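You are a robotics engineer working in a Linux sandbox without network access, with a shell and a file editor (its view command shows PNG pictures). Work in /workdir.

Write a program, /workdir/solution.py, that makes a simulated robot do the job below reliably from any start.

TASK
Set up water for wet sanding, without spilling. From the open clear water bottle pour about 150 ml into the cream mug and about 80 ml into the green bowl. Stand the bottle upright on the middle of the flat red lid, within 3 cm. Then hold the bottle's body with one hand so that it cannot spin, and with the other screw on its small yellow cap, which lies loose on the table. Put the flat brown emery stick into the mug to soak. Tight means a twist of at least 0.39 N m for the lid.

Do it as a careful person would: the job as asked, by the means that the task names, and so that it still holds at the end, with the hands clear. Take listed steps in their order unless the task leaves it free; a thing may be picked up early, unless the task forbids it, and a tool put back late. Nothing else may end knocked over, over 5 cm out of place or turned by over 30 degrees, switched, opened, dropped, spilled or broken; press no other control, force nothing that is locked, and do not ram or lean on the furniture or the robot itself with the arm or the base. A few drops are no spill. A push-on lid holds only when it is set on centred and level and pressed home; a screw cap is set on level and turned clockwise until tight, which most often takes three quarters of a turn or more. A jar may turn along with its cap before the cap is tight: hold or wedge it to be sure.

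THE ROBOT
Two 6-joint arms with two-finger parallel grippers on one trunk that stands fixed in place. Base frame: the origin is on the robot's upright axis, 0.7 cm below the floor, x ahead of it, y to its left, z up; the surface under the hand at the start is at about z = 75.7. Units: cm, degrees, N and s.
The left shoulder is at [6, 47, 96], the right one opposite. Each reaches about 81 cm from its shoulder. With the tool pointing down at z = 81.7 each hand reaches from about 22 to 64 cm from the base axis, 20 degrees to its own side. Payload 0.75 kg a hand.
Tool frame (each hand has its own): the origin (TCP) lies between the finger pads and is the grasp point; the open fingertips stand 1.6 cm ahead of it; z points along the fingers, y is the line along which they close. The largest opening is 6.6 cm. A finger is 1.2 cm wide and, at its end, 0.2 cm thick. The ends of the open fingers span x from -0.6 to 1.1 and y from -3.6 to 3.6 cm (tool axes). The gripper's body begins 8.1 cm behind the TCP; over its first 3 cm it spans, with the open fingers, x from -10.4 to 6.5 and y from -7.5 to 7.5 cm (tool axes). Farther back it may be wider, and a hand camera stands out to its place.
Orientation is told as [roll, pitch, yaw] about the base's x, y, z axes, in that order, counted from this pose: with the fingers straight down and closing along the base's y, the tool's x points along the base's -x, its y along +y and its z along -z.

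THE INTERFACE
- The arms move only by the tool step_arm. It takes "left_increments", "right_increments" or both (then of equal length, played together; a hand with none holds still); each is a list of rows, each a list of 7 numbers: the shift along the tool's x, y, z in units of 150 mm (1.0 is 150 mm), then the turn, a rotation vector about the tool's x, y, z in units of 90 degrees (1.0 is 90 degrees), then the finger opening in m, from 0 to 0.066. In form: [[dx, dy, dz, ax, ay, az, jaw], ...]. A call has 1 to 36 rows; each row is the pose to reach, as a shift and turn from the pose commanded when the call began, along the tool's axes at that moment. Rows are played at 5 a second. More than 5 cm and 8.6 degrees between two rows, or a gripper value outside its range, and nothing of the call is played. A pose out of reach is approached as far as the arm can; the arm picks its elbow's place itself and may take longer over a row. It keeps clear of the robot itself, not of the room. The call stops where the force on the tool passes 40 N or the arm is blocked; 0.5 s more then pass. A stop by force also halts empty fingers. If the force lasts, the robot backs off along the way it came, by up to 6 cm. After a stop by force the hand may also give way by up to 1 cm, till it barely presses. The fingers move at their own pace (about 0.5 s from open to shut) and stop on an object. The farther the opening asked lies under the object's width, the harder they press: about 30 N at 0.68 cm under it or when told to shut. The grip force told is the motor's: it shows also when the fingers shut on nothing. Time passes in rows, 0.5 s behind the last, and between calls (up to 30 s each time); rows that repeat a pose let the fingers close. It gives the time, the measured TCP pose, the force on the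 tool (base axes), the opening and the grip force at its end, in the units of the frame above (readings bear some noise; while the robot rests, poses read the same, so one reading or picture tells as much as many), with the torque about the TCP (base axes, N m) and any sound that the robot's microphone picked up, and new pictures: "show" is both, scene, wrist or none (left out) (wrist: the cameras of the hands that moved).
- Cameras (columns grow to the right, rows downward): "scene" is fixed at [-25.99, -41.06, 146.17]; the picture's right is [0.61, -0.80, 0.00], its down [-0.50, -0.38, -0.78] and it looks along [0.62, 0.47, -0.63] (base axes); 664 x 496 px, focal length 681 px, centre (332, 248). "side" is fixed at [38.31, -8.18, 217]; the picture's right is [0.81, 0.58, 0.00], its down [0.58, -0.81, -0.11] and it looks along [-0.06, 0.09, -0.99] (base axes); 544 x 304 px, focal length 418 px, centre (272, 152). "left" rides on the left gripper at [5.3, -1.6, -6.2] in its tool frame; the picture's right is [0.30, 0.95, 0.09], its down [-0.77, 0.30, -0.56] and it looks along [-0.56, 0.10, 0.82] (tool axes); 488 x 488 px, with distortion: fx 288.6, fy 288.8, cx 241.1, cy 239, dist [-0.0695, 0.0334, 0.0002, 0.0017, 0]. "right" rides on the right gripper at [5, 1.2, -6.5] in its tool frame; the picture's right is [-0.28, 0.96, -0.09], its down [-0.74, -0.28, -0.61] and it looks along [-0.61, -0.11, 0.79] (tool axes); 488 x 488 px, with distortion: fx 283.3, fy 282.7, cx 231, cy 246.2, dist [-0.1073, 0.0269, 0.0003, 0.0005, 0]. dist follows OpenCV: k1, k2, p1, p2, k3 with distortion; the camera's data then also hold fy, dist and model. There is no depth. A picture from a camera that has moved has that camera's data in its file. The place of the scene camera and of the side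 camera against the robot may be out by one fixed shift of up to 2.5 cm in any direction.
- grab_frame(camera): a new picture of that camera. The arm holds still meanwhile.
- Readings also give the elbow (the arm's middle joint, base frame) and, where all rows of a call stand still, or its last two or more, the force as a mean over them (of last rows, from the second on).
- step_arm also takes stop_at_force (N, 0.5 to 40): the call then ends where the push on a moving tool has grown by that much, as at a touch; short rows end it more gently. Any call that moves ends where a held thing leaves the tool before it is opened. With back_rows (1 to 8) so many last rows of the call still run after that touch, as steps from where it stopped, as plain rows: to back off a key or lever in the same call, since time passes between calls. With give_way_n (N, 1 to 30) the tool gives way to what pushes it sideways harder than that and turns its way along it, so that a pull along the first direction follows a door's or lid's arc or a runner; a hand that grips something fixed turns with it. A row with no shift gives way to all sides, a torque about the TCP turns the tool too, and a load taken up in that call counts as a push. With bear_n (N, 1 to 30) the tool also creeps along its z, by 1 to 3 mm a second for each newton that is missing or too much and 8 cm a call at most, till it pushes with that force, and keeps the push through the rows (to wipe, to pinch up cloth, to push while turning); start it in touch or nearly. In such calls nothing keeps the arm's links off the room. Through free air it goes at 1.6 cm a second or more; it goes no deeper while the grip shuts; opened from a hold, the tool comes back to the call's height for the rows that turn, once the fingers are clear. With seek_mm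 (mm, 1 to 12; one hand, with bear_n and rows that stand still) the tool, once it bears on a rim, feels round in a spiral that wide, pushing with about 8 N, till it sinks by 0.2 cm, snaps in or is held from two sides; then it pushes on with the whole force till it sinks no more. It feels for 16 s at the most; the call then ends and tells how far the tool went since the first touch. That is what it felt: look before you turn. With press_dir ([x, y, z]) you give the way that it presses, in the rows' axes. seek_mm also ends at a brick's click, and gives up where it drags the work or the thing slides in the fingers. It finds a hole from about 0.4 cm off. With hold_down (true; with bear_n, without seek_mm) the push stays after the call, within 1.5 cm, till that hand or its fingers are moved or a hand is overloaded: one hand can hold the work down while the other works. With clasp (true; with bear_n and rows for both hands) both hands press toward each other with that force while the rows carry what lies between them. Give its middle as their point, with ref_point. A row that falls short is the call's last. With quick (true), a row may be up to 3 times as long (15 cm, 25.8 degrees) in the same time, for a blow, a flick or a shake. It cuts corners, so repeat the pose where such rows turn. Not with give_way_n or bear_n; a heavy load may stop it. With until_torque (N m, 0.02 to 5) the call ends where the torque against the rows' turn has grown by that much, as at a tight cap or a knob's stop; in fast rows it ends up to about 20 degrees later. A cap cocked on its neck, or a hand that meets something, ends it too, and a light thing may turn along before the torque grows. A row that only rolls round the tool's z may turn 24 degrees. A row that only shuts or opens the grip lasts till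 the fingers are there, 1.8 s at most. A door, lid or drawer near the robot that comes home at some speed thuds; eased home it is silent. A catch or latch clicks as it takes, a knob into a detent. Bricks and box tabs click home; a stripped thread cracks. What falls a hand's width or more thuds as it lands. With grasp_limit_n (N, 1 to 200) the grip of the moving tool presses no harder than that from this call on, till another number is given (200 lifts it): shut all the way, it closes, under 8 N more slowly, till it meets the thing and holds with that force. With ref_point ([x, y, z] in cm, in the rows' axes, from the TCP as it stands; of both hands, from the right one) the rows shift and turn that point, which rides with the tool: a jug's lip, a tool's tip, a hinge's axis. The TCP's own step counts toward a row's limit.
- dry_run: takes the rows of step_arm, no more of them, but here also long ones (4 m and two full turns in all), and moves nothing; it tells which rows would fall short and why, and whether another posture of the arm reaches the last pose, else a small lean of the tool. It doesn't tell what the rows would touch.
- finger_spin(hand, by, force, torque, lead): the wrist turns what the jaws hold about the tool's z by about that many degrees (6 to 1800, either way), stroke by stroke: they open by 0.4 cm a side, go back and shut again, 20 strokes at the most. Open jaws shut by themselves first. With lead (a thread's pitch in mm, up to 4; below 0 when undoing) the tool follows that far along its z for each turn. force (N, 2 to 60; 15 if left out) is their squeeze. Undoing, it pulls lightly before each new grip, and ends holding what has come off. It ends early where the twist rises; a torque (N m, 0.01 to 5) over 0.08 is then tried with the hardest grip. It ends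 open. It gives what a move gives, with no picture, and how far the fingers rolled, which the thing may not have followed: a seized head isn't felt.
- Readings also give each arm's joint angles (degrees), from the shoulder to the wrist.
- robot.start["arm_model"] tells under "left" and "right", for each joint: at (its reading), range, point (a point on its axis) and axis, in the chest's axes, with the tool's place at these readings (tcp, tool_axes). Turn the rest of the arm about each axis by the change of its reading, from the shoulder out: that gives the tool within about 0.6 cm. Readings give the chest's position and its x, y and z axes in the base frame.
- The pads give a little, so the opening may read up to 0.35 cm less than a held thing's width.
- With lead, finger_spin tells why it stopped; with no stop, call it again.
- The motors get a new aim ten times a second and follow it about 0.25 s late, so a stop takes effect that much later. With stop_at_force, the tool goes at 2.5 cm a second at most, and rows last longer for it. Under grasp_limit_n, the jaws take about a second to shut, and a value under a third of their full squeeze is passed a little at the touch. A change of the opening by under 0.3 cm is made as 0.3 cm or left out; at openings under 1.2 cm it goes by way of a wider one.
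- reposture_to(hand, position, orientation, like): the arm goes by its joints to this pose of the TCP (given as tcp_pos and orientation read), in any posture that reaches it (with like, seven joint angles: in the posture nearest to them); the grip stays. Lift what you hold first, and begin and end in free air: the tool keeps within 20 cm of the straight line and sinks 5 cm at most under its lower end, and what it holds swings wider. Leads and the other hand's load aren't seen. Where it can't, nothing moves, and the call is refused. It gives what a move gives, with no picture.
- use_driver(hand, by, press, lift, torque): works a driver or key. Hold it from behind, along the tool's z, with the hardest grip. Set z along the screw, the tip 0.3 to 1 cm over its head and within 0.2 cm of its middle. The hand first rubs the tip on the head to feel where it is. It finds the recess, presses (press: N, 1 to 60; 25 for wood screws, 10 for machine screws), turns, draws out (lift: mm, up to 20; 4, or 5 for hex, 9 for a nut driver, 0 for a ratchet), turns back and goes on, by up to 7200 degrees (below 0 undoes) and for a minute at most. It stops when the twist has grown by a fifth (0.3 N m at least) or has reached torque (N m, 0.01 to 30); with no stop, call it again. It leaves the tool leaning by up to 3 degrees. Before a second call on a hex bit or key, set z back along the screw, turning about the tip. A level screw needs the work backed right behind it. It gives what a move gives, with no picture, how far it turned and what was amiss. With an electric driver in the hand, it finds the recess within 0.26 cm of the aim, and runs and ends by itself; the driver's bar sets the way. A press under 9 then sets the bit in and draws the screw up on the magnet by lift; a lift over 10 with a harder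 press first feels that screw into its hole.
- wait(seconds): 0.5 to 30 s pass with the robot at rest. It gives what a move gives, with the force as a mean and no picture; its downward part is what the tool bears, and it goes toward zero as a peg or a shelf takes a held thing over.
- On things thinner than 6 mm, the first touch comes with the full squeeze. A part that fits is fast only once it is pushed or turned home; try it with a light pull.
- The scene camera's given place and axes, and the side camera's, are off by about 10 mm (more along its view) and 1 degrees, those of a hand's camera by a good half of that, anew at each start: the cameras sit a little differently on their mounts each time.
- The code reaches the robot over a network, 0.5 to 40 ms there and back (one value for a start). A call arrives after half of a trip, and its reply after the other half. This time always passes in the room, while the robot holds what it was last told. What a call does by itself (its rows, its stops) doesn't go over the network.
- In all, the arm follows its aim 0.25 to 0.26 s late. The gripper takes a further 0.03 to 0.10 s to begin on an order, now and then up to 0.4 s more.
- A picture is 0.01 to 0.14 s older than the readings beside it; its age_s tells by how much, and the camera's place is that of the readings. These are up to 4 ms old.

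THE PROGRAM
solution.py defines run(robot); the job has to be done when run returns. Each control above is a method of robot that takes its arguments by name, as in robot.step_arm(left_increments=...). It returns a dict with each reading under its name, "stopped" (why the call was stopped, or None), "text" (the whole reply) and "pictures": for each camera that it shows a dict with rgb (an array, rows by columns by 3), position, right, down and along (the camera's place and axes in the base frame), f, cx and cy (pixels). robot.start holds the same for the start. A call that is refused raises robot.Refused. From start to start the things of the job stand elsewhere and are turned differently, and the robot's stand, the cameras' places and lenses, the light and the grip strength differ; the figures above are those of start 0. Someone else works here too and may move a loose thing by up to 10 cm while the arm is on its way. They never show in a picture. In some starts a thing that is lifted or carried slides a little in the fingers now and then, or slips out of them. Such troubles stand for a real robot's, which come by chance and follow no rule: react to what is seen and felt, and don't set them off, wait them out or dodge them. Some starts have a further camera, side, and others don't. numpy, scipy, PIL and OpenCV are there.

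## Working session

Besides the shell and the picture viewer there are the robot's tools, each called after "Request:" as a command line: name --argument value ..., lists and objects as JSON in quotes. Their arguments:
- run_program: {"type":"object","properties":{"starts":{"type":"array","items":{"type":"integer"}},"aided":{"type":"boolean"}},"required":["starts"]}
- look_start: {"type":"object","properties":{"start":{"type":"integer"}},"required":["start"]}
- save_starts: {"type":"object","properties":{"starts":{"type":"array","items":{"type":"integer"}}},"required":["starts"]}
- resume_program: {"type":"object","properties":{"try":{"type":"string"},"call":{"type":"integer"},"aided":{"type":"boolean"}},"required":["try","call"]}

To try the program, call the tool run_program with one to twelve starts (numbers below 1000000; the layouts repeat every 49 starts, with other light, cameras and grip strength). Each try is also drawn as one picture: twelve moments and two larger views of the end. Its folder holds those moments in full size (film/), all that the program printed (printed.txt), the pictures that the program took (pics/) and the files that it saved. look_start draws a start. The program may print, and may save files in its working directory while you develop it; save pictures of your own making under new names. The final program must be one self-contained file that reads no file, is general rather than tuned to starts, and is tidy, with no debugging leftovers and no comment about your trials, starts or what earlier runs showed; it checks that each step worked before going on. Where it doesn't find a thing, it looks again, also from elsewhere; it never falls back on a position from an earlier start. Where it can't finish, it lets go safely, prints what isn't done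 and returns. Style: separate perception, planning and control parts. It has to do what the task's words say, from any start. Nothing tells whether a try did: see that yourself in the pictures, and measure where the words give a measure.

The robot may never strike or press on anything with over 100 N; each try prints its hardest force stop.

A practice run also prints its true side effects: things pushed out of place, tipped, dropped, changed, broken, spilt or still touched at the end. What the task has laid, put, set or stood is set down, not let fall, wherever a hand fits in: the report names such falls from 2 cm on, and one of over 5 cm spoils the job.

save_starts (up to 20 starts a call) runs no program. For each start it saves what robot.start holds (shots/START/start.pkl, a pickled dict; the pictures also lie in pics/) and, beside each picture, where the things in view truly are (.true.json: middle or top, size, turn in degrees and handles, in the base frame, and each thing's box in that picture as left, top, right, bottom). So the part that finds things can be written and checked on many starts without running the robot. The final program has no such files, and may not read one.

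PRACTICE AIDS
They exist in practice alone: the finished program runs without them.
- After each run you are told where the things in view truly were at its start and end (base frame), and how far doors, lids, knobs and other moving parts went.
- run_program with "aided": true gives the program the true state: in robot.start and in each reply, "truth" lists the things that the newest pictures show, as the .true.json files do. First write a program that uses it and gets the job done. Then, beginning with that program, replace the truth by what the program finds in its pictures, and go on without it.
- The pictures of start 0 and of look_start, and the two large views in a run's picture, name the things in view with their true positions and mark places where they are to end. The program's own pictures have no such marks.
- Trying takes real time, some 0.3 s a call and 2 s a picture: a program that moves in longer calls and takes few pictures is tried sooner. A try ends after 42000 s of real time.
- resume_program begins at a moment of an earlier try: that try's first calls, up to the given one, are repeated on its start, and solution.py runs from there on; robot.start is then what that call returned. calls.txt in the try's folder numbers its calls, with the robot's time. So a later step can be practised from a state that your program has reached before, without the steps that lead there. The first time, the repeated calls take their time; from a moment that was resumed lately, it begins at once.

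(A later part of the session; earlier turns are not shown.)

```bash
cd /workdir; cat src/70_arm.py src/80_job.py
```

```text
# ---------------------------------------------------------------- control: one arm

class Stopped(Failed):
    """A move ended early."""


class Link:
    """The robot, with its newest readings."""

    def __init__(self, robot):
        self.robot, self.readings = robot, robot.start

    def call(self, name, **arguments):
        try:
            reply = getattr(self.robot, name)(**arguments)
        except self.robot.Refused as refusal:
            raise Failed(f"the robot refused {name}: {refusal}")
        if "left_tcp_pos" in reply:
            self.readings = reply
        return reply


class Arm(Limb):
    """Moves an arm, making up for the friction and the sag of its soft joints."""

    def __init__(self, side, world, link):
        super().__init__(side, world)
        self.link, self.other = link, None
        self.read()
        self.jaw, self.senses = min(self.opening, OPEN), np.zeros(6)
        self.aim, self.command = self.joints, self.joints + self.lead(self.joints)

    def lead(self, joints):
        """How far the command has to lie ahead of the joints, given the senses in which they last turned."""
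        droop = self.droop(joints)
        friction = [0.1, 0.4 + 0.45 * abs(droop), 0.35, 0.12, 0.24, 0.1]
        return self.senses * friction - [0, droop, 0.35, 0, 0, 0]

    def read(self):
        self.joints, self.opening = read_joints(self.link.readings, self.side), self.reading("opening")

    def reading(self, name):
        return self.link.readings[f"{self.side}_{name}"]

    def call(self, name, **arguments):
        reply = self.link.call(name, **arguments)
        self.read()
        self.other.read()
        if "commanded pose is now the measured" in reply["text"]:
            self.command = self.aim = self.joints
        return reply

    def step(self, moves, **options):
        """Play rows, given as shifts and turns from the commanded pose."""
        rows = np.c_[moves / np.repeat([15, 90], 3), np.full(len(moves), self.jaw / 100)]
        return self.call("step_arm", **{self.side + "_increments": rows.round(6).tolist()}, **options)

    def play(self, path, free=True):
        """Go through joint readings, one to a row. In free air, what is left over corrects later commands."""
        commands = [self.command]
        for wanted in path:
            moving = np.abs(wanted - self.aim) > 0.04
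            self.senses = np.where(moving, np.sign(wanted - self.aim), self.senses)
            self.aim = np.where(moving, wanted, self.aim)
            command = self.aim + self.lead(wanted)
            rows = int(self.efforts(np.array([commands[-1], command]), 4.7, 8.2)[0]) + 1
            commands += list(np.linspace(commands[-1], command, rows + 1)[1:])
        commands = commands[1:] + commands[-1:]
        for part in np.array_split(commands, -(-len(commands) // 36)):
            moves = small_vector(inv(self.kinematics.forward(self.command)) @ self.kinematics.forward(part))
            self.command = part[-1]
            stopped = self.step(moves)["stopped"]
            if stopped:
                self.command = self.aim = self.joints
                raise Stopped(stopped)
        if free:
            miss = self.joints - self.aim
            miss = miss - np.clip(0.35 * miss, -0.15, 0.15)
            self.command, self.aim = self.command + miss, self.aim + miss

    def efforts(self, path, shift, spin):
        """How many rows each piece of a joint path takes, at so many cm and degrees to the row."""
        tools = self.kinematics.forward(path)
        moves = small_vector(inv(tools[:-1]) @ tools[1:])
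        swings = np.abs(np.diff(path, axis=0)).max(axis=1)
        return np.max([norm(moves[:, :3], axis=1) / shift, norm(moves[:, 3:], axis=1) / spin, swings / 12], axis=0)

    def glide(self, corners, pace, free=True):
        """Go through the corners of a joint path at `pace` cm a row, starting and ending gently."""
        path = np.vstack([np.linspace(a, b, 12) for a, b in zip(corners, corners[1:])])
        done = np.r_[0, np.cumsum(self.efforts(path, pace, min(3 * pace, 7)))]
        rows = np.arange(int(done[-1]) + 3)
        speeds = np.minimum(np.minimum(rows, rows[::-1]) + 1, 3)
        times = np.cumsum(speeds) / speeds.sum() * done[-1]
        self.play(np.stack([np.interp(times, done, angles) for angles in path.T], axis=1), free)

    def follow(self, tools):
        """Joint readings for poses of the tool, in the arm's present posture."""
        path = self.solve(tools, self.bend)
        if self.kinematics.margin(path).min() < 0 or np.abs(np.diff(path, axis=0, prepend=[self.joints])).max() > 60:
            raise Failed(f"a move is out of the {self.side} arm's reach")
        return path

    def line(self, *tools, pace=1.5, free=True):
        self.glide(self.follow(through([self.tool, self.tool, *tools], 1.0, 3.0)), pace, free)

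    def settle(self, tool, within=0.12):
        for _ in range(3):
            if norm(self.tool[:3, 3] - tool[:3, 3]) > within:
                self.line(tool)

    def travel(self, goal):
        """Go to a posture by a clear way."""
        for attempt in range(4):
            if np.abs(self.joints - goal).max() < (6 if attempt else 1):
                return
            corners = route(self, Room(self.world, [self.load, self.other.load], self.other), goal)
            try:
                self.glide(corners, (2.0 if self.load else 3.2) / (1 + attempt))
            except Stopped:
                if self.load and not self.grips_something():
                    raise
        if np.abs(self.joints - goal).max() > 6:
            raise Failed(f"the {self.side} arm is held up on its way")

    def park(self):
        if np.abs(self.joints - PARKED)[:3].max() > 4:
            self.travel(np.r_[PARKED[:3], np.clip(self.joints[3:], [-170, -40, -170], [170, 40, 170])])

    def roll(self, degrees, per_row, **options):
        """Turn the last joint alone. Tells whether the torque asked for ended the turn."""
        angles = np.linspace(0, degrees, int(abs(degrees) / per_row) + 2)[1:]
        change = np.eye(6)[5] * MIRROR[self.side] * degrees
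        self.command, self.aim = self.command + change, self.aim + change
        stopped = self.step(np.outer(angles, np.eye(6)[5]), **options)["stopped"]
        return "torque" in (stopped or "")

    def set_jaw(self, opening, rows=3, **options):
        self.jaw = opening
        self.step(np.zeros((rows, 6)), **options)

    def grips_something(self):
        return abs(self.opening - WIDTHS[self.load]) < 0.9


# ---------------------------------------------------------------- control: looking and handling

# The bottle's thin wall bears no harder grip.
SQUEEZES = {"bottle": 22, "cap": 24, "stick": 20}


class Worker:
    """Both arms and all cameras: finds things, picks them up and sets them down."""

    def __init__(self, robot):
        self.link = Link(robot)
        self.world = World({side: Kinematics(side, robot.start) for side in MIRROR})
        self.arms = {side: Arm(side, self.world, self.link) for side in MIRROR}
        for side, arm in self.arms.items():
            arm.other = self.arms[OTHER[side]]
        self.fixed = [source for source in robot.start["pictures"] if source not in MIRROR]
        self.sure_of = None

    def snap(self, *sources):
        for picture in self.world.slack:
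            picture.tints.clear()
        replies = [(source, self.link.call("grab_frame", camera=source)) for source in sources]
        return [self.world.develop(source, reply["pictures"][source], self.link.readings) for source, reply in replies]

    def pictures(self, *sources):
        """New pictures, in which what another hand carries is left out."""
        pictures = self.snap(*sources)
        for picture, arm in itertools.product(pictures, self.arms.values()):
            if arm.load and arm.side != picture.source:
                picture.hide(carry(arm.held, OUTLINES[arm.load]), 2)
        return pictures

    def survey(self):
        """Look over the table from above with both hands until every thing is found."""
        world, start = self.world, self.link.readings
        pictures = [world.develop(source, data, start) for source, data in start["pictures"].items()]
        world.build(pictures)
        for spread in (10, 25, 45):
            middle = np.median([world.foot(name) for name in world.places] or [[38, 0, NOMINAL_TABLE]], axis=0)
            for arm in self.arms.values():
                arm.other.park()
                seen_from = []
                for across in np.linspace(spread, -spread, 5):
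                    target = middle + across * EY
                    plan = plan_view(arm, target, (42, 52, 65), (60, 72, 48, 38), arm.other, unlike=seen_from)
                    if plan.side:
                        arm.travel(plan.joints[0])
                        seen_from.append(arm.joints)
                        pictures += self.pictures(arm.side)
            arm.park()
            pictures += self.pictures(*self.fixed)
            world.build(pictures)
            if len(world.places) == len(SHAPES):
                break
        else:
            raise Failed("not found: " + ", ".join(set(SHAPES) - set(world.places)))
        for name in ("mug", "stick"):
            world.find_handle(name, pictures)
        world.learn_cloth(pictures)
        world.map_table(pictures)

    def glance(self, arm, name, fixed=True):
        """Update the world by new pictures. Tells whether this hand's camera shows the thing."""
        world = self.world
        pictures = self.pictures(arm.side, *(self.fixed if fixed else ()))
        if arm.load:
            seen = seen_in_hand(pictures[0], arm.load, arm.held)
            arm.hold(arm.load, arm.grip if seen is None else inv(seen) @ arm.tool)
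        world.put(name, *world.places[name].where)
        shown = False
        for thing in sorted(set(world.places) - {arm.load, arm.other.load}):
            before = world.places[thing]
            found = world.observe(thing, pictures, within=12)
            shown |= thing == name and any(sighting.picture is pictures[0] for sighting in found)
            if world.places[thing] is not before and thing in world.handles:
                world.find_handle(thing, pictures)
        world.adjust()
        return shown

    def find(self, name):
        """Look for a thing around its last place, from ever farther off, until a hand camera shows it."""
        world, pictures, seen_from = self.world, [], []
        for distance in (28, 32, 40, 50, 55, 60):
            plan = cheapest(plan_view(arm, world.frame(name)[:3, 3], (distance, distance + 10), (65, 80, 50, 36),
                                      arm.other, name, [q for side, q in seen_from if side == arm.side])
                            for arm in self.arms.values() if arm.jaw > 0)
            if plan.side:
                self.arms[plan.side].travel(plan.joints[0])
                seen_from.append((plan.side, plan.joints[0]))
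                pictures += self.pictures(plan.side)
            found = world.observe(name, pictures + self.pictures(*self.fixed), within=distance / 2, needed=0.7)
            if any(sighting.picture.source in MIRROR for sighting in found):
                break
        if not found:
            raise Failed(f"the {name} is not to be seen")
        self.sure_of = name
        world.adjust()
        if name in world.handles:
            world.find_handle(name, pictures)

    def locate(self, arm, name):
        if not self.glance(arm, name):
            self.find(name)

    def look_around(self, arm, point, subject):
        """Pictures of a point from two sides."""
        pictures = []
        for _ in range(2):
            plan = plan_view(arm, point, (20, 27, 35), (25, 40), arm.other, subject, [p.joints for p in pictures])
            if plan.side:
                arm.travel(plan.joints[0])
            pictures += self.pictures(arm.side)
        return pictures

    def reach(self, arm, name, plan, opening):
        """Bring the open fingers round a thing, guided by the hand camera. Tells whether it was still there."""
        world, way = self.world, inv(self.world.stand(name)) @ plan.tools
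        if abs(arm.opening - opening) > 0.3:
            arm.set_jaw(opening, 1)
        arm.travel(plan.joints[0])
        for stage in (0, 1):
            shown = self.glance(arm, name, fixed=stage == 0) or stage == 1 or self.sure_of == name
            near, grip = world.stand(name) @ way[1:3]
            if not shown or norm(small_vector(inv(grip) @ plan.tools[2]) / np.repeat([1, 5], 3)) > 1.3:
                arm.line(plan.tools[0])
                self.find(name)
                return False
            arm.line(near, pace=1.0)
        self.sure_of = None
        arm.settle(near, 0.2)
        arm.line(grip, pace=0.5)
        arm.settle(grip, 0.2)
        return True

    def grasp(self, arm, name):
        arm.set_jaw(0, 5, grasp_limit_n=SQUEEZES[name])
        grip = inv(self.world.stand(name)) @ arm.tool
        if not SHAPES[name].long:
            grip = spun(EZ, 90 - heading(grip[:3, 1])) @ grip
        arm.hold(name, shifted(grip, -grip[1, 3] * EY))

    def let_go(self, arm, plan=None):
        """Open the fingers and draw back the way they came."""
        way = plan.tools if plan else way_to_grip(arm.load, arm.grip)
        look, near = arm.tool @ inv(way[2]) @ way[:2]
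        arm.set_jaw(OPENINGS.get(arm.load) or min(arm.opening + 1.5, OPEN))
        arm.hold(None, None)
        arm.line(near, pace=0.6)
        arm.line(look)

    def pick_up(self, name, plan):
        arm = self.arms[plan.side]
        arm.other.park()
        if not self.reach(arm, name, plan, OPENINGS[name]):
            return
        self.grasp(arm, name)
        if arm.grips_something():
            arm.line(shifted(arm.tool, 7 * EZ), pace=1.0)
        if not arm.grips_something():
            self.let_go(arm)
            self.find(name)

    def set_down(self, arm, plan):
        """Set the thing held on its stand and let go of it."""
        stand = plan.tools[2] @ inv(arm.grip)
        arm.other.park()
        arm.travel(plan.joints[1])
        arm.line(shifted(plan.tools[2], 1.2 * EZ), pace=1.0)
        arm.settle(shifted(plan.tools[2], 1.2 * EZ), 0.2)
        arm.line(shifted(plan.tools[2], -(0.8 if arm.load == "bottle" else 0.15) * EZ), pace=0.25, free=False)
        height = stand[2, 3] - self.world.table_height
        self.world.put(arm.load, *arm.held[:2, 3], height * (height > 1), heading(stand[:3, 0]))
        if arm.load in self.world.handles:
            self.world.handles[arm.load] = heading(stand[:3, 0])
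        self.let_go(arm)

    def take(self, name, use):
        """Get a thing into a hand that can make this use of it, setting it down for a new grip if need be."""
        arms = list(self.arms.values())
        for tries in range(8):
            holder = next((arm for arm in arms if arm.load == name), None)
            if holder:
                direct, plan = use(holder), Plan()
                if not direct.side or (tries < 3 and direct.cost > min(use_costs(holder.other, name, use)) + 5):
                    plan = relay(arms, name, use, free_stands(self.world, name))(holder)
                if plan.cost < direct.cost + 7 * (name != "bottle"):
                    self.set_down(holder, plan)
                elif direct.side:
                    return holder, direct
            else:
                plan = plan_taking(arms, name, use)
                if plan.side:
                    self.pick_up(name, plan)
            if not plan.side:
                break
        raise Failed(f"the {name} could not be taken in a way that serves")

    def bring(self, name, use, target):
        """Carry a thing to where its use begins, and correct the plan by a look at it and at the target."""
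        for _ in range(4):
            arm, plan = self.take(name, use)
            way = shifted(plan.tools @ inv(arm.grip), -self.world.foot(target))
            arm.other.park()
            arm.travel(plan.joints[0])
            self.locate(arm, target)
            tools = shifted(way, self.world.foot(target)) @ arm.grip
            if norm(tools[-1] - plan.tools[-1]) < 1.5:
                return arm, plan._replace(tools=tools)
        raise Failed(f"the {name} could not be brought to the {target}")

    def recover(self):
        """After a step went wrong, look for anything that has left the fingers."""
        for arm in self.arms.values():
            name = arm.load
            if name and not arm.grips_something():
                self.world.put(name, *arm.held[:2, 3], yaw=heading(arm.held[:3, 0]))
                arm.hold(None, None).set_jaw(OPEN)
                arm.line(shifted(arm.tool, 5 * EZ))
                self.find(name)

    def retire(self):
        """Set down on bare cloth whatever is still held, and draw both arms back."""
        for arm in sorted(self.arms.values(), key=lambda arm: not arm.load):
            with suppress(*MISHAPS):
                if arm.load:
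                    stands = [self.world.stand(arm.load), *free_stands(self.world, arm.load)]
                    plan = plan_approach(arm, arm.load, [arm.grip], stands)
                    if plan.side:
                        self.set_down(arm, plan)
            with suppress(*MISHAPS):
                arm.park()
```

```bash
cd /workdir; cat src/90_steps.py
```

```text
# ---------------------------------------------------------------- control: the steps of the job

class Job(Worker):
    def __init__(self, robot):
        super().__init__(robot)
        self.poured, self.dry_tilt = dict.fromkeys(PORTIONS, 0.0), 66.0

    def make_room(self):
        """Lay the cap or the stick aside if the bottle, once on the lid, might keep the hands from it."""
        arms = list(self.arms.values())
        for name, use in (("cap", plan_capping), ("stick", plan_soaking)):
            later = self.world.supposing("bottle", *bottle_stand(self.world)[:2, 3], LID_HEIGHT, margin=0.5)
            takers = [arm.supposing(world=later) for arm in arms]
            if not plan_taking(takers, name, use).side:
                aside = relay(takers, name, use, free_stands(self.world, name))
                if any(plan_grasp(arm, name, aside).side for arm in arms):
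                    self.set_down(*self.take(name, aside))

    def pour(self, vessel):
        """One hand tips the bottle while the other hand's camera reads the level; a short portion is topped up."""
        world = self.world
        arm, plan = self.bring("bottle", pouring(self.arms.values(), vessel), vessel)
        watcher, planned = arm.other, world.foot(vessel)
        toward, spin = (choices[plan.index] for choices in POUR_CHOICES)
        view = plan_watching(watcher, vessel, toward, arm.supposing(joints=plan.joints))
        if not view.side:
            raise Failed(f"the free hand cannot look into the {vessel}")
        watcher.travel(view.joints[0])
        arm.line(plan.tools[0])
        if not self.glance(watcher, vessel, fixed=False) or norm(world.foot(vessel) - planned) > 2:
            raise Failed(f"the {vessel} is not where it was")
        earlier = [world.newest[watcher.side], *self.pictures(*[watcher.side] * 4)]
        gauge = Gauge(vessel, world.foot(vessel), earlier, self.poured[vessel])
        for enough in (0.92, 0.9, 0.88, 0.85):
            self.tip(arm, gauge, lambda tilts: tipped_bottle(world, vessel, toward, spin, tilts) @ arm.grip)
            arm.call("wait", seconds=2)
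            self.poured[vessel] = np.median([self.measure(arm, gauge) for _ in range(3)])
            if self.poured[vessel] > enough * PORTIONS[vessel]:
                return
        raise Failed(f"the {vessel} got only about {self.poured[vessel]:.0f} ml")

    def measure(self, arm, gauge):
        """The vessel's content, by a new picture from the hand that does not hold the bottle."""
        picture = self.pictures(arm.other.side)[0]
        if not gauge.shows_vessel(picture):
            raise Failed(f"the {gauge.vessel} is no longer seen under the bottle")
        return gauge.read(picture)

    def tip(self, arm, gauge, tools_at):
        """Tip the bottle a little further with each picture, more slowly toward the end, and then back."""
        vessel = gauge.vessel
        first, last = LIP_WAYS[vessel][[0, -1], 0]
        tilt, readings = self.dry_tilt, [self.poured[vessel]]
        try:
            arm.line(*tools_at(np.linspace(first, tilt, 8)), pace=1.0)
            for _ in range(120):
                self.poured[vessel], flow = trend(readings)
                missing = PORTIONS[vessel] - self.poured[vessel]
                if missing < AFTERFLOWS[vessel] * flow or tilt > last + 3:
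                    break
                if flow > 2:
                    self.dry_tilt = tilt - 4
                wanted = np.clip(missing / 6, 4, 9)
                ml_per_degree = np.interp(tilt, (72, 80), (7, 20))
                tilt += np.clip(2 * wanted - flow, 0, wanted) / ml_per_degree
                arm.play(arm.follow(tools_at(np.array([tilt]))), free=False)
                readings.append(self.measure(arm, gauge))
        finally:
            arm.play(arm.follow(tools_at(np.linspace(tilt - 5, first, 8))))

    def on_lid(self):
        """Whether the bottle stands free, near the lid's middle and where it was meant to."""
        offsets = self.world.foot("bottle") - [self.world.foot("lid"), bottle_stand(self.world)[:3, 3]]
        held = any(arm.load == "bottle" for arm in self.arms.values())
        return not held and all(norm(offsets[:, :2], axis=1) < [2.7, 1.2])

    def stand_bottle(self):
        if self.on_lid():
            return
        arm, plan = self.bring("bottle", plan_standing, "lid")
        self.set_down(arm, plan)
        self.locate(arm, "bottle")
        if not self.on_lid():
            raise Failed("the bottle stands off the lid's middle")

    def set_cap(self):
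        """One hand sets the cap on the neck while the other looks on from the side."""
        world = self.world
        arm, plan = self.bring("cap", plan_capping, "bottle")
        view = plan_side_view(arm.other, arm.supposing(joints=plan.joints))
        if view.side:
            arm.other.travel(view.joints[0])
        self.dab(arm, plan.tools[1:])
        self.let_go(arm, plan)
        world.put("cap", *world.foot("bottle")[:2])
        with suppress(Failed):
            if is_seated(self.cap_offset(world.stand("bottle") @ pose(CAP_SEAT * EZ))):
                del world.places["cap"]
                world.shapes["bottle"] = CAPPED_BOTTLE
                return
        self.find("cap")
        raise Failed("the cap did not stay on the neck")

    def cap_offset(self, expected):
        return cap_on_neck(self.snap(*MIRROR), expected, self.world.stand("bottle"))

    def dab(self, arm, way):
        """Dab the cap on the neck, correcting the aim each time, until it sinks over the rim."""
        arm.line(way[0], shifted(way[1], 1.3 * EZ), pace=0.4)
        way = shifted(way, arm.tool[:3, 3] - self.cap_offset(arm.held)[:3, 3] - way[1, :3, 3])
        for spot in [*circle(0, 0, 5), *circle(0.15, 0, 7)]:
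            arm.line(shifted(way[0], spot), pace=0.5)
            arm.line(shifted(way[1], spot - 0.35 * EZ), pace=0.25, free=False)
            cap = self.cap_offset(arm.held)
            if is_seated(cap):
                return
            way = shifted(way, (spot - cap[:3, 3]) * [0.75, 0.75, 0])
        arm.line(way[0], pace=0.5)
        raise Failed("the cap does not sink over the neck")

    def screw_cap(self):
        """One hand holds the bottle where it stands while the other turns the cap."""
        hold = cheapest(plan_steadying(arm, arm.other) for arm in self.arms.values())
        if not hold.side or any(arm.load for arm in self.arms.values()):
            return self.screw_cap_aloft()
        holder = self.arms[hold.side]
        holder.other.park()
        if not self.reach(holder, "bottle", hold, OPEN):
            raise Failed("the bottle was not where it had been")
        try:
            holder.set_jaw(0, 5, grasp_limit_n=SQUEEZES["bottle"])
            self.turn_cap(holder)
        finally:
            self.let_go(holder, hold)
        self.locate(holder, "bottle")

    def screw_cap_aloft(self):
        """Where only one hand reaches the lid, it holds the bottle out to the other."""
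        holder, plan = self.take("bottle", plan_offering)
        holder.travel(plan.joints[2])
        grip, taken_from = holder.grip, self.world.places["bottle"]
        self.world.put("bottle", *holder.held[:3, 3] - self.world.table_height * EZ)
        try:
            self.turn_cap(holder.hold(None, None))
        finally:
            holder.hold("bottle", grip)
            self.world.places["bottle"] = taken_from

    def turn_cap(self, holder):
        spinner = holder.other
        plan = plan_screwing(spinner, holder)
        if abs(holder.opening - WIDTHS["bottle"]) > 0.9 or not plan.side:
            raise Failed("the bottle is not held well")
        self.sure_of = "bottle"
        if not self.reach(spinner, "bottle", plan, OPENINGS["cap"]):
            raise Failed("the cap was not seen on the bottle")
        try:
            self.tighten(spinner)
        finally:
            self.let_go(spinner, plan)
            spinner.park()

    def stroke(self, arm, seat, degrees, squeeze, torque):
        """Turn the cap once and take the open fingers back. Tells how far it went and whether the torque was met."""
        arm.settle(seat, 0.25)
        arm.set_jaw(0, 4, grasp_limit_n=squeeze)
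        if abs(arm.opening - WIDTHS["cap"]) > 0.4:
            raise Failed("the fingers missed the cap")
        before = arm.joints[5]
        met = arm.roll(degrees, abs(degrees) / 8, until_torque=torque)
        turned = (arm.joints[5] - before) * MIRROR[arm.side]
        arm.set_jaw(4.0, 2)
        arm.roll(-turned, 15)
        return turned, met

    def tighten(self, arm):
        """Run the cap down with a light grip, then twist it home with a firm one. If it binds early, back off first."""
        seat, total = arm.tool, 0.0
        for _ in range(20):
            turned, met = self.stroke(arm, shifted(seat, -min(total, 270) / 900 * EZ), STROKE, 15, 0.15)
            total += turned
            if met and total > 130:
                break
            if met:
                for _ in range(int(total / STROKE) + 2):
                    self.stroke(arm, seat, -STROKE, 20, 0.6)
                total = 0.0
        else:
            raise Failed("the cap does not run down its thread")
        if not any(self.stroke(arm, shifted(seat, -0.3 * EZ), 18, 45, torque)[1]
                   for torque in CAP_TORQUE * np.array([1, 1, 0.94, 0.88])):
            raise Failed("the cap does not get tight")

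    def soak_stick(self):
        arm, plan = self.bring("stick", plan_soaking, "mug")
        arm.other.park()
        arm.line(plan.tools[0])
        arm.line(*plan.tools[1:3], pace=0.8, free=False)
        if not arm.grips_something():
            raise Failed("the stick left the fingers")
        mug, yaw = self.world.foot("mug"), heading(arm.held[:3, 0])
        arm.set_jaw(OPENINGS["stick"], 5)
        arm.hold(None, None).line(plan.tools[3], pace=0.8)
        arm.set_jaw(OPEN)
        self.world.put("stick", *mug[:2], 15.0, yaw)
        self.world.handles["stick"] = yaw
        if not shows_stick(self.look_around(arm, mug + 12 * EZ, "stick"), mug):
            self.world.put("stick", *mug[:2])
            self.find("stick")
            raise Failed("the stick does not stand in the mug")

    def attempt(self, step):
        """Do a step, trying again if it goes wrong."""
        for tries_left in range(4, -1, -1):
            try:
                return step()
            except MISHAPS:
                with suppress(*MISHAPS):
                    self.recover()
                if not tries_left:
                    raise


def run(robot):
    job = Job(robot)
    steps = [("find the things", job.survey),
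             ("make room", job.make_room),
             ("pour into the mug", partial(job.pour, "mug")),
             ("pour into the bowl", partial(job.pour, "bowl")),
             ("stand the bottle on the lid", job.stand_bottle),
             ("set the cap on", job.set_cap),
             ("screw the cap tight", job.screw_cap),
             ("leave the bottle on the lid's middle", job.stand_bottle),
             ("put the stick into the mug", job.soak_stick)]
    try:
        while steps:
            job.attempt(steps[0][1])
            del steps[0]
        print("Done: about {mug:.0f} ml in the mug and {bowl:.0f} ml in the bowl.".format(**job.poured))
    except MISHAPS as failure:
        print(f"Not done: {', '.join(name for name, _ in steps)} ({failure}).")
    job.retire()
```

```bash
cd /workdir; cat src/30_world.py
```

```text
# ---------------------------------------------------------------- perception: the world from many pictures

GRID = np.dstack(np.mgrid[10:100, -105:105]).astype(float)


class Mark:
    """One resting place of a thing: x, y, height of its foot over the table, and yaw."""

    def __init__(self, name, where):
        self.name, self.where, self.sightings = name, np.array(where, float), []
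        self.expected = self.where.copy()


class World:
    """Where the things are, found together with the errors of the cameras and of the arms' readings."""

    SOURCES = ("left", "right", "scene", "side")
    # Likely errors of a source: joint offsets, pose of the arm's base, pose of the camera on its mount.
    ARM_ERRORS = [0.8, 0.8, 0.8, 2.5, 2.5, 2.5, 0.4, 0.4, 0.3, 0.35, 0.35, 0.01, 0.5, 0.5, 0.9, 0.5, 0.5, 0.5]
    FIXED_ERRORS = [1e-3] * 12 + [1.6, 1.6, 2.0, 0.8, 0.8, 0.8]
    POSTURE_ERRORS = [0.08, 0.08, 0.08, 0.25, 0.25, 0.25]
    SHAPE_ERRORS = np.array([0.04, 0.04, 0.04, 0.7, 0.7, 0.5])

    def __init__(self, kinematics):
        self.kinematics = kinematics
        self.mounts, self.cloths = {}, {}
        self.errors = np.zeros((len(self.SOURCES), 18))
        self.table = np.array([[NOMINAL_TABLE]])
        self.marks, self.places, self.fingers = [], {}, {}
        self.slack, self.newest = {}, {}
        self.shapes, self.handles = dict(SHAPES), {}
        self.free_spots, self.clutter, self.margin = None, None, 0.0

    @property
    def table_height(self):
        return self.table[0, 0]

    def tool(self, side, joints):
        """The tool's true pose at these joint readings."""
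        offsets, base, slack = self.arm_errors(side)
        return base @ self.kinematics[side].forward(joints + offsets) @ slack

    def arm_errors(self, side):
        errors, shoulder = self.errors[self.SOURCES.index(side)], self.kinematics[side].shoulder
        slack = self.slack.get(self.newest.get(side), np.zeros(6))
        return errors[:6], pose(shoulder) @ small_pose(errors[6:12]) @ pose(-shoulder), small_pose(slack)

    def mount(self, source):
        return self.mounts[source] @ small_pose(self.errors[self.SOURCES.index(source), 12:])

    def holders(self, pictures, slack):
        """The pose of what carries the camera, for each of the pictures."""
        frames = np.tile(np.eye(4), (len(pictures), 1, 1))
        for side, arm in self.kinematics.items():
            own = [i for i, picture in enumerate(pictures) if picture.source == side]
            if own:
                offsets, base, _ = self.arm_errors(side)
                frames[own] = base @ arm.forward([pictures[i].joints + offsets for i in own]) @ small_pose(slack[own])
        return frames

    def develop(self, source, data, readings):
        """Turn a camera's reply into a picture that knows its pose and what its fingers hide."""
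        picture = Picture(source, data, readings, self.cloths.get(source))
        holder = read_tool(readings, source) if source in MIRROR else np.eye(4)
        self.mounts.setdefault(source, inv(holder) @ picture.frame)
        self.newest[source] = picture
        holder = self.holders([picture], np.zeros((1, 6)))[0]
        picture.frame = holder @ self.mount(source)
        if source in MIRROR:
            if not self.cloths:
                holder = picture.frame @ self.find_fingers(picture, holder).in_camera
            for sign in (1, -1):
                picture.hide(carry(holder, (FINGER_CORNERS + EY * picture.jaw / 2) * [1, sign, 1]))
        return picture

    def find_fingers(self, picture, tool):
        """The clearest sighting so far of a hand's fingers, which tells how its camera sits."""
        guesses = shifted(tool, np.outer(np.linspace(-2.1, 2.1, 7), picture.frame[:3, 2]))
        found = [Sighting(picture, Fingers(picture.jaw), guess, 36) for guess in guesses]
        self.fingers[picture.source] = max([self.fingers.get(picture.source, found[0]), *found], key=lambda s: s.fit)
        return self.fingers[picture.source]

    def foot(self, name):
        x, y, height, _ = self.places[name].where
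        return np.array([x, y, self.table_height + height])

    def frame(self, name):
        return pose(self.foot(name) + self.shapes[name].lift * EZ, turn(EZ, self.places[name].where[3]))

    def stand(self, name):
        """The frame at a thing's foot, with x toward its handle."""
        return pose(self.foot(name), turn(EZ, self.handles.get(name, self.places[name].where[3])))

    def put(self, name, x, y, height=0.0, yaw=0.0):
        """Begin a new resting place, which pictures have yet to pin down."""
        self.places[name] = Mark(name, [x, y, height, yaw if SHAPES[name].long else 0.0])
        self.marks.append(self.places[name])

    def ground(self, name, point):
        """How high over the table a thing stands at a point."""
        if name == "lid" or "lid" not in self.places:
            return 0.0
        return LID_HEIGHT * (footprint_gap(point, self.stand("lid"), *BLOCKS["lid"][:3]) < -1)

    def supposing(self, name, *where, margin=0.0):
        """A world for planning, in which one thing stands elsewhere and all are larger by a margin."""
        world = copy.copy(self)
        world.places, world.marks, world.margin = dict(self.places), [], margin
        world.put(name, *where)
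        return world

    def track(self, name, pictures, tolerance):
        """Sightings of a thing at the place where it is believed to be."""
        shape, guess, found = self.shapes[name], self.frame(name), []
        for picture in pictures:
            if picture.shows(picture.project(carry(guess, shape.points))).mean() > 0.35:
                found.append(Sighting(picture, shape, guess, picture.pixels_for(tolerance, guess)))
        return [s for s in found if s.good and s.distance(guess[:3, 3]) < tolerance]

    def discover(self, name, pictures, tolerance, within):
        """The best set of sightings, one to a picture, that agree on a place."""
        last = self.foot(name) if name in self.places else self.table_height * EZ
        found = [s for picture in pictures for s in search(picture, name, last, within)]
        found = sorted((s for s in found if not self.explained(s)), key=lambda s: s.cover)
        groups = [list({s.picture: s for s in found if s.distance(seed.place[:3, 3]) < tolerance}.values())
                  for seed in found]
        return max(groups, key=support, default=[])

    def explained(self, sighting):
        """Whether another thing was sighted better at the same spot of the same picture."""
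        ray = sighting.in_camera[:3, 3]
        return any(other.picture is sighting.picture and other.shape is not sighting.shape
                   and other.cover > sighting.cover - 0.1 and angle_between(ray, other.in_camera[:3, 3]) < 1
                   for mark in self.places.values() for other in mark.sightings)

    def observe(self, name, pictures, within, tolerance=1.2, needed=0.5):
        """Add what the pictures show of a thing, which may have been moved, and return those sightings.

        A long thing that was moved lengthwise still half fits its old place.
        """
        found = self.track(name, pictures, tolerance) if name in self.places else []
        if support(found) < needed or (SHAPES[name].long and all(sighting.fit < 0.75 for sighting in found)):
            elsewhere = self.discover(name, pictures, tolerance, within)
            if support(elsewhere) >= max(needed, SHAPES[name].proof, 1.3 * support(found)):
                found, best = elsewhere, max(elsewhere, key=lambda s: s.cover).place
                self.put(name, *best[:2, 3], self.ground(name, best[:3, 3]), heading(best[:3, 0]))
        if found:
            mark = self.places[name]
            mark.sightings = [s for s in mark.sightings if s.picture not in pictures] + found
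        return found

    def find_handle(self, name, pictures):
        """Note the direction of the mug's handle, or of the stick's bare wooden end."""
        shape, frame = SHAPES[name], self.frame(name)
        turns = np.arange(0, 360, 180 if shape.long else 10)
        votes = np.zeros(len(turns))
        for sighting in self.places[name].sightings:
            picture = sighting.picture
            if picture in pictures:
                pixels = picture.project(carry(frame @ pose(axes=turn(EZ, turns)), shape.handle))
                tint = picture.tint(shape.seed).copy()
                if shape.hollow:
                    body = cv2.convexHull(picture.project(carry(frame, shape.points)).astype(np.int32))
                    cv2.fillConvexPoly(tint, body, 0.3)
                votes += ((np.minimum(sample(tint, pixels), 0.8) - 0.3) * picture.shows(pixels)).sum(axis=1)
        self.handles[name] = self.places[name].where[3] + turns[votes.argmax()]

    def adjust(self, rounds=3):
        """Robust least squares over all sightings so far."""
        marks = [mark for mark in self.marks if mark.sightings]
        sightings = [s for mark in marks for s in mark.sightings] + list(self.fingers.values())
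        if not marks:
            return
        pictures = list(dict.fromkeys(s.picture for s in sightings))
        view = np.array([pictures.index(s.picture) for s in sightings])
        source = np.array([self.SOURCES.index(s.picture.source) for s in sightings])
        owner = np.array([i for i, mark in enumerate(marks) for _ in mark.sightings] + [0] * len(self.fingers))
        things = len(sightings) - len(self.fingers)
        lifts = np.outer([s.shape.lift for s in sightings[:things]], EZ)
        where, expected = np.array([m.where for m in marks]), np.array([m.expected for m in marks])
        slack = np.array([self.slack.get(picture, np.zeros(6)) for picture in pictures])
        yaws = np.array([heading(s.place[:3, 0]) for s in sightings[:things]])
        flips = 180 * np.round((yaws - where[owner[:things], 3]) / 180)
        seen = inv([s.in_camera for s in sightings])
        rules = np.array([s.constraint(self.SHAPE_ERRORS) for s in sightings])

        def misfits():
            frames = self.holders(pictures, slack)[view]
            mounts = np.array([self.mount(name) if name in self.mounts else np.eye(4) for name in self.SOURCES])
            cameras, at = frames @ mounts[source], where[owner[:things]]
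            frames[:things] = pose(at[:, :3] + lifts + self.table_height * EZ, turn(EZ, at[:, 3] + flips))
            return breaches(rules, seen @ inv(cameras) @ frames)

        likely = [[5, 5, 0.13 if m.expected[2] > 0 else 0.03, 30 if SHAPES[m.name].long else 0.01] for m in marks]
        solve_blocks(misfits, rounds, [
            (self.errors, source, 0, [self.ARM_ERRORS] * 2 + [self.FIXED_ERRORS] * 2),
            (slack, view, 0, self.POSTURE_ERRORS),
            (where, owner, expected, likely),
            (self.table, 0 * view, NOMINAL_TABLE, 2.0)])
        for mark, values in zip(marks, where):
            mark.where = values
        self.slack = dict(zip(pictures, slack))
        self.place_cameras(pictures)

    def place_cameras(self, pictures):
        slack = np.array([self.slack.get(picture, np.zeros(6)) for picture in pictures])
        for picture, holder in zip(pictures, self.holders(pictures, slack)):
            picture.frame = holder @ self.mount(picture.source)

    def build(self, pictures):
        """Find all things afresh: the large ones first, which correct the cameras for the small ones."""
        self.marks, self.places = [], {}
        for names, tolerance in ((("lid", "bowl"), 8.0), (("mug", "cap"), 3.0), (SHAPES, 1.5), (SHAPES, 0.8)):
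            for name in names:
                self.observe(name, pictures, np.inf, tolerance, needed=1.0)
            self.adjust(6)
            self.place_cameras(pictures)

    def map_table(self, pictures):
        """Find the bare cloth among the things of the job, and the distances to the clutter around them."""
        cells, layers = np.dstack([GRID, np.full(GRID.shape[:2], self.table_height)]), []
        for picture in pictures:
            pixels = picture.project(cells)
            r, g, b = (sample(layer, pixels) for layer in picture.logarithms())
            layers.append(np.ma.masked_array([r - g, g - b, g], [~picture.shows(pixels)] * 3))
        red, yellow, bright = np.ma.median(np.ma.stack(layers), axis=0)
        odd = (abs(red) > 0.12) | (abs(yellow) > 0.055) | (bright < -0.6)
        near = np.min([footprint_gap(cells, self.stand(name), *BLOCKS[name][:3]) for name in self.places], axis=0)
        known = (near < 4.5) | (GRID[..., 0] < BENCH_EDGE + 6)
        small = odd.filled(False) & ~known
        large = ndimage.binary_opening(ndimage.binary_fill_holes(small), np.ones((5, 5)))
        self.clutter = [(ndimage.distance_transform_edt(~small), 1.5), (ndimage.distance_transform_edt(~large), 6.0)]
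        among = np.zeros(GRID.shape[:2], np.uint8)
        corners = np.array([(self.foot(name)[:2] - GRID[0, 0])[::-1] for name in self.places], np.int32)
        cv2.fillConvexPoly(among, cv2.convexHull(corners), 1)
        among = ndimage.distance_transform_edt(1 - among) < 3
        self.free_spots = cells[among & (self.clutter[0][0] > 4)]

    def learn_cloth(self, pictures):
        """Keep the cloth's colour in each camera, for pictures that show little of it."""
        for source in self.mounts:
            own = [picture for picture in pictures if picture.source == source]
            self.cloths[source] = np.median([unit(picture.cloth) for picture in own], axis=0)


def support(sightings):
    return sum(sighting.cover for sighting in sightings)


def cap_on_neck(pictures, expected, bottle):
    """The frame at the cap's foot, counted from its seat, by how it lies to the neck ring in each of the pictures."""
    found, ring = [], SHAPES["bottle"]
    for picture in pictures:
        reach = picture.pixels_for(0.9, expected)
        pair = [Sighting(picture, PINCHED_CAP, expected @ pose(PINCHED_CAP.lift * EZ), reach)]
        picture.hide(carry(pair[0].frame, PINCHED_CAP.points), 1)
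        pair.append(Sighting(picture, ring, bottle @ pose(ring.lift * EZ), reach))
        found += pair * all(sighting.good for sighting in pair)
    if not found:
        raise Failed("the cap is not seen at the neck")
    change, slack, view = np.zeros((1, 6)), np.zeros((len(found) // 2, 3)), np.arange(len(found)) // 2
    rules = np.array([sighting.constraint(np.repeat([0.02, 1], 3)) for sighting in found])

    def misfits():
        frames = [expected @ small_pose(change[0]) @ pose(PINCHED_CAP.lift * EZ), bottle @ pose(ring.lift * EZ)]
        return breaches(rules, inv([s.frame for s in found]) @ shifted(np.array(frames * len(slack)), slack[view]))

    solve_blocks(misfits, 6, [(change, 0 * view, 0, [0.5, 0.5, 0.5, 3, 8, 0.01]), (slack, view, 0, 0.3)])
    return shifted(expected @ small_pose(change[0]), -carry(bottle, CAP_SEAT * EZ))


def is_seated(cap):
    """Whether the cap's edge is well under the rim all round."""
    return carry(cap, circle(1.4, 0))[:, 2].max() < 0.2 and norm(cap[:2, 3]) < 0.5


def breaches(rules, offsets):
    """How far the offsets of shapes from their sightings break those sightings' constraints."""
    return np.einsum("nij,nj->ni", rules[..., :6], small_vector(offsets)) + rules[..., 6]


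def solve_blocks(misfits, rounds, groups):
    """Gauss-Newton steps with outlier weights, changing the unknowns in place.

    A group is: unknowns (blocks by entries), the block that each misfit hangs on, expected values, likely errors.
    """
    for left in range(rounds, 0, -1):
        base, columns = misfits(), []
        for values, block, _, _ in groups:
            slope = np.zeros(base.shape + values.shape)
            for k in range(values.shape[1]):
                values[:, k] += 1e-4
                slope[np.arange(len(base)), :, block, k] = (misfits() - base) * 1e4
                values[:, k] -= 1e-4
            columns.append(slope.reshape(base.shape + (-1,)))
        weights = 1 / np.sqrt(1 + (base**2).sum(axis=1, keepdims=True) / (9 * 4.0 ** max(left - 3, 0)))
        slope = (np.concatenate(columns, axis=2) * weights[..., None]).reshape(base.size, -1)
        stiffness = np.concatenate([np.broadcast_to(likely, v.shape).ravel() ** -2.0 for v, _, _, likely in groups])
        strain = np.concatenate([(values - expected).ravel() for values, _, expected, _ in groups])
        step = np.linalg.solve(slope.T @ slope + np.diag(stiffness),
                               slope.T @ (base * weights).ravel() + stiffness * strain)
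        for values, _, _, _ in groups:
            values -= step[:values.size].reshape(values.shape)
            step = step[values.size:]
```

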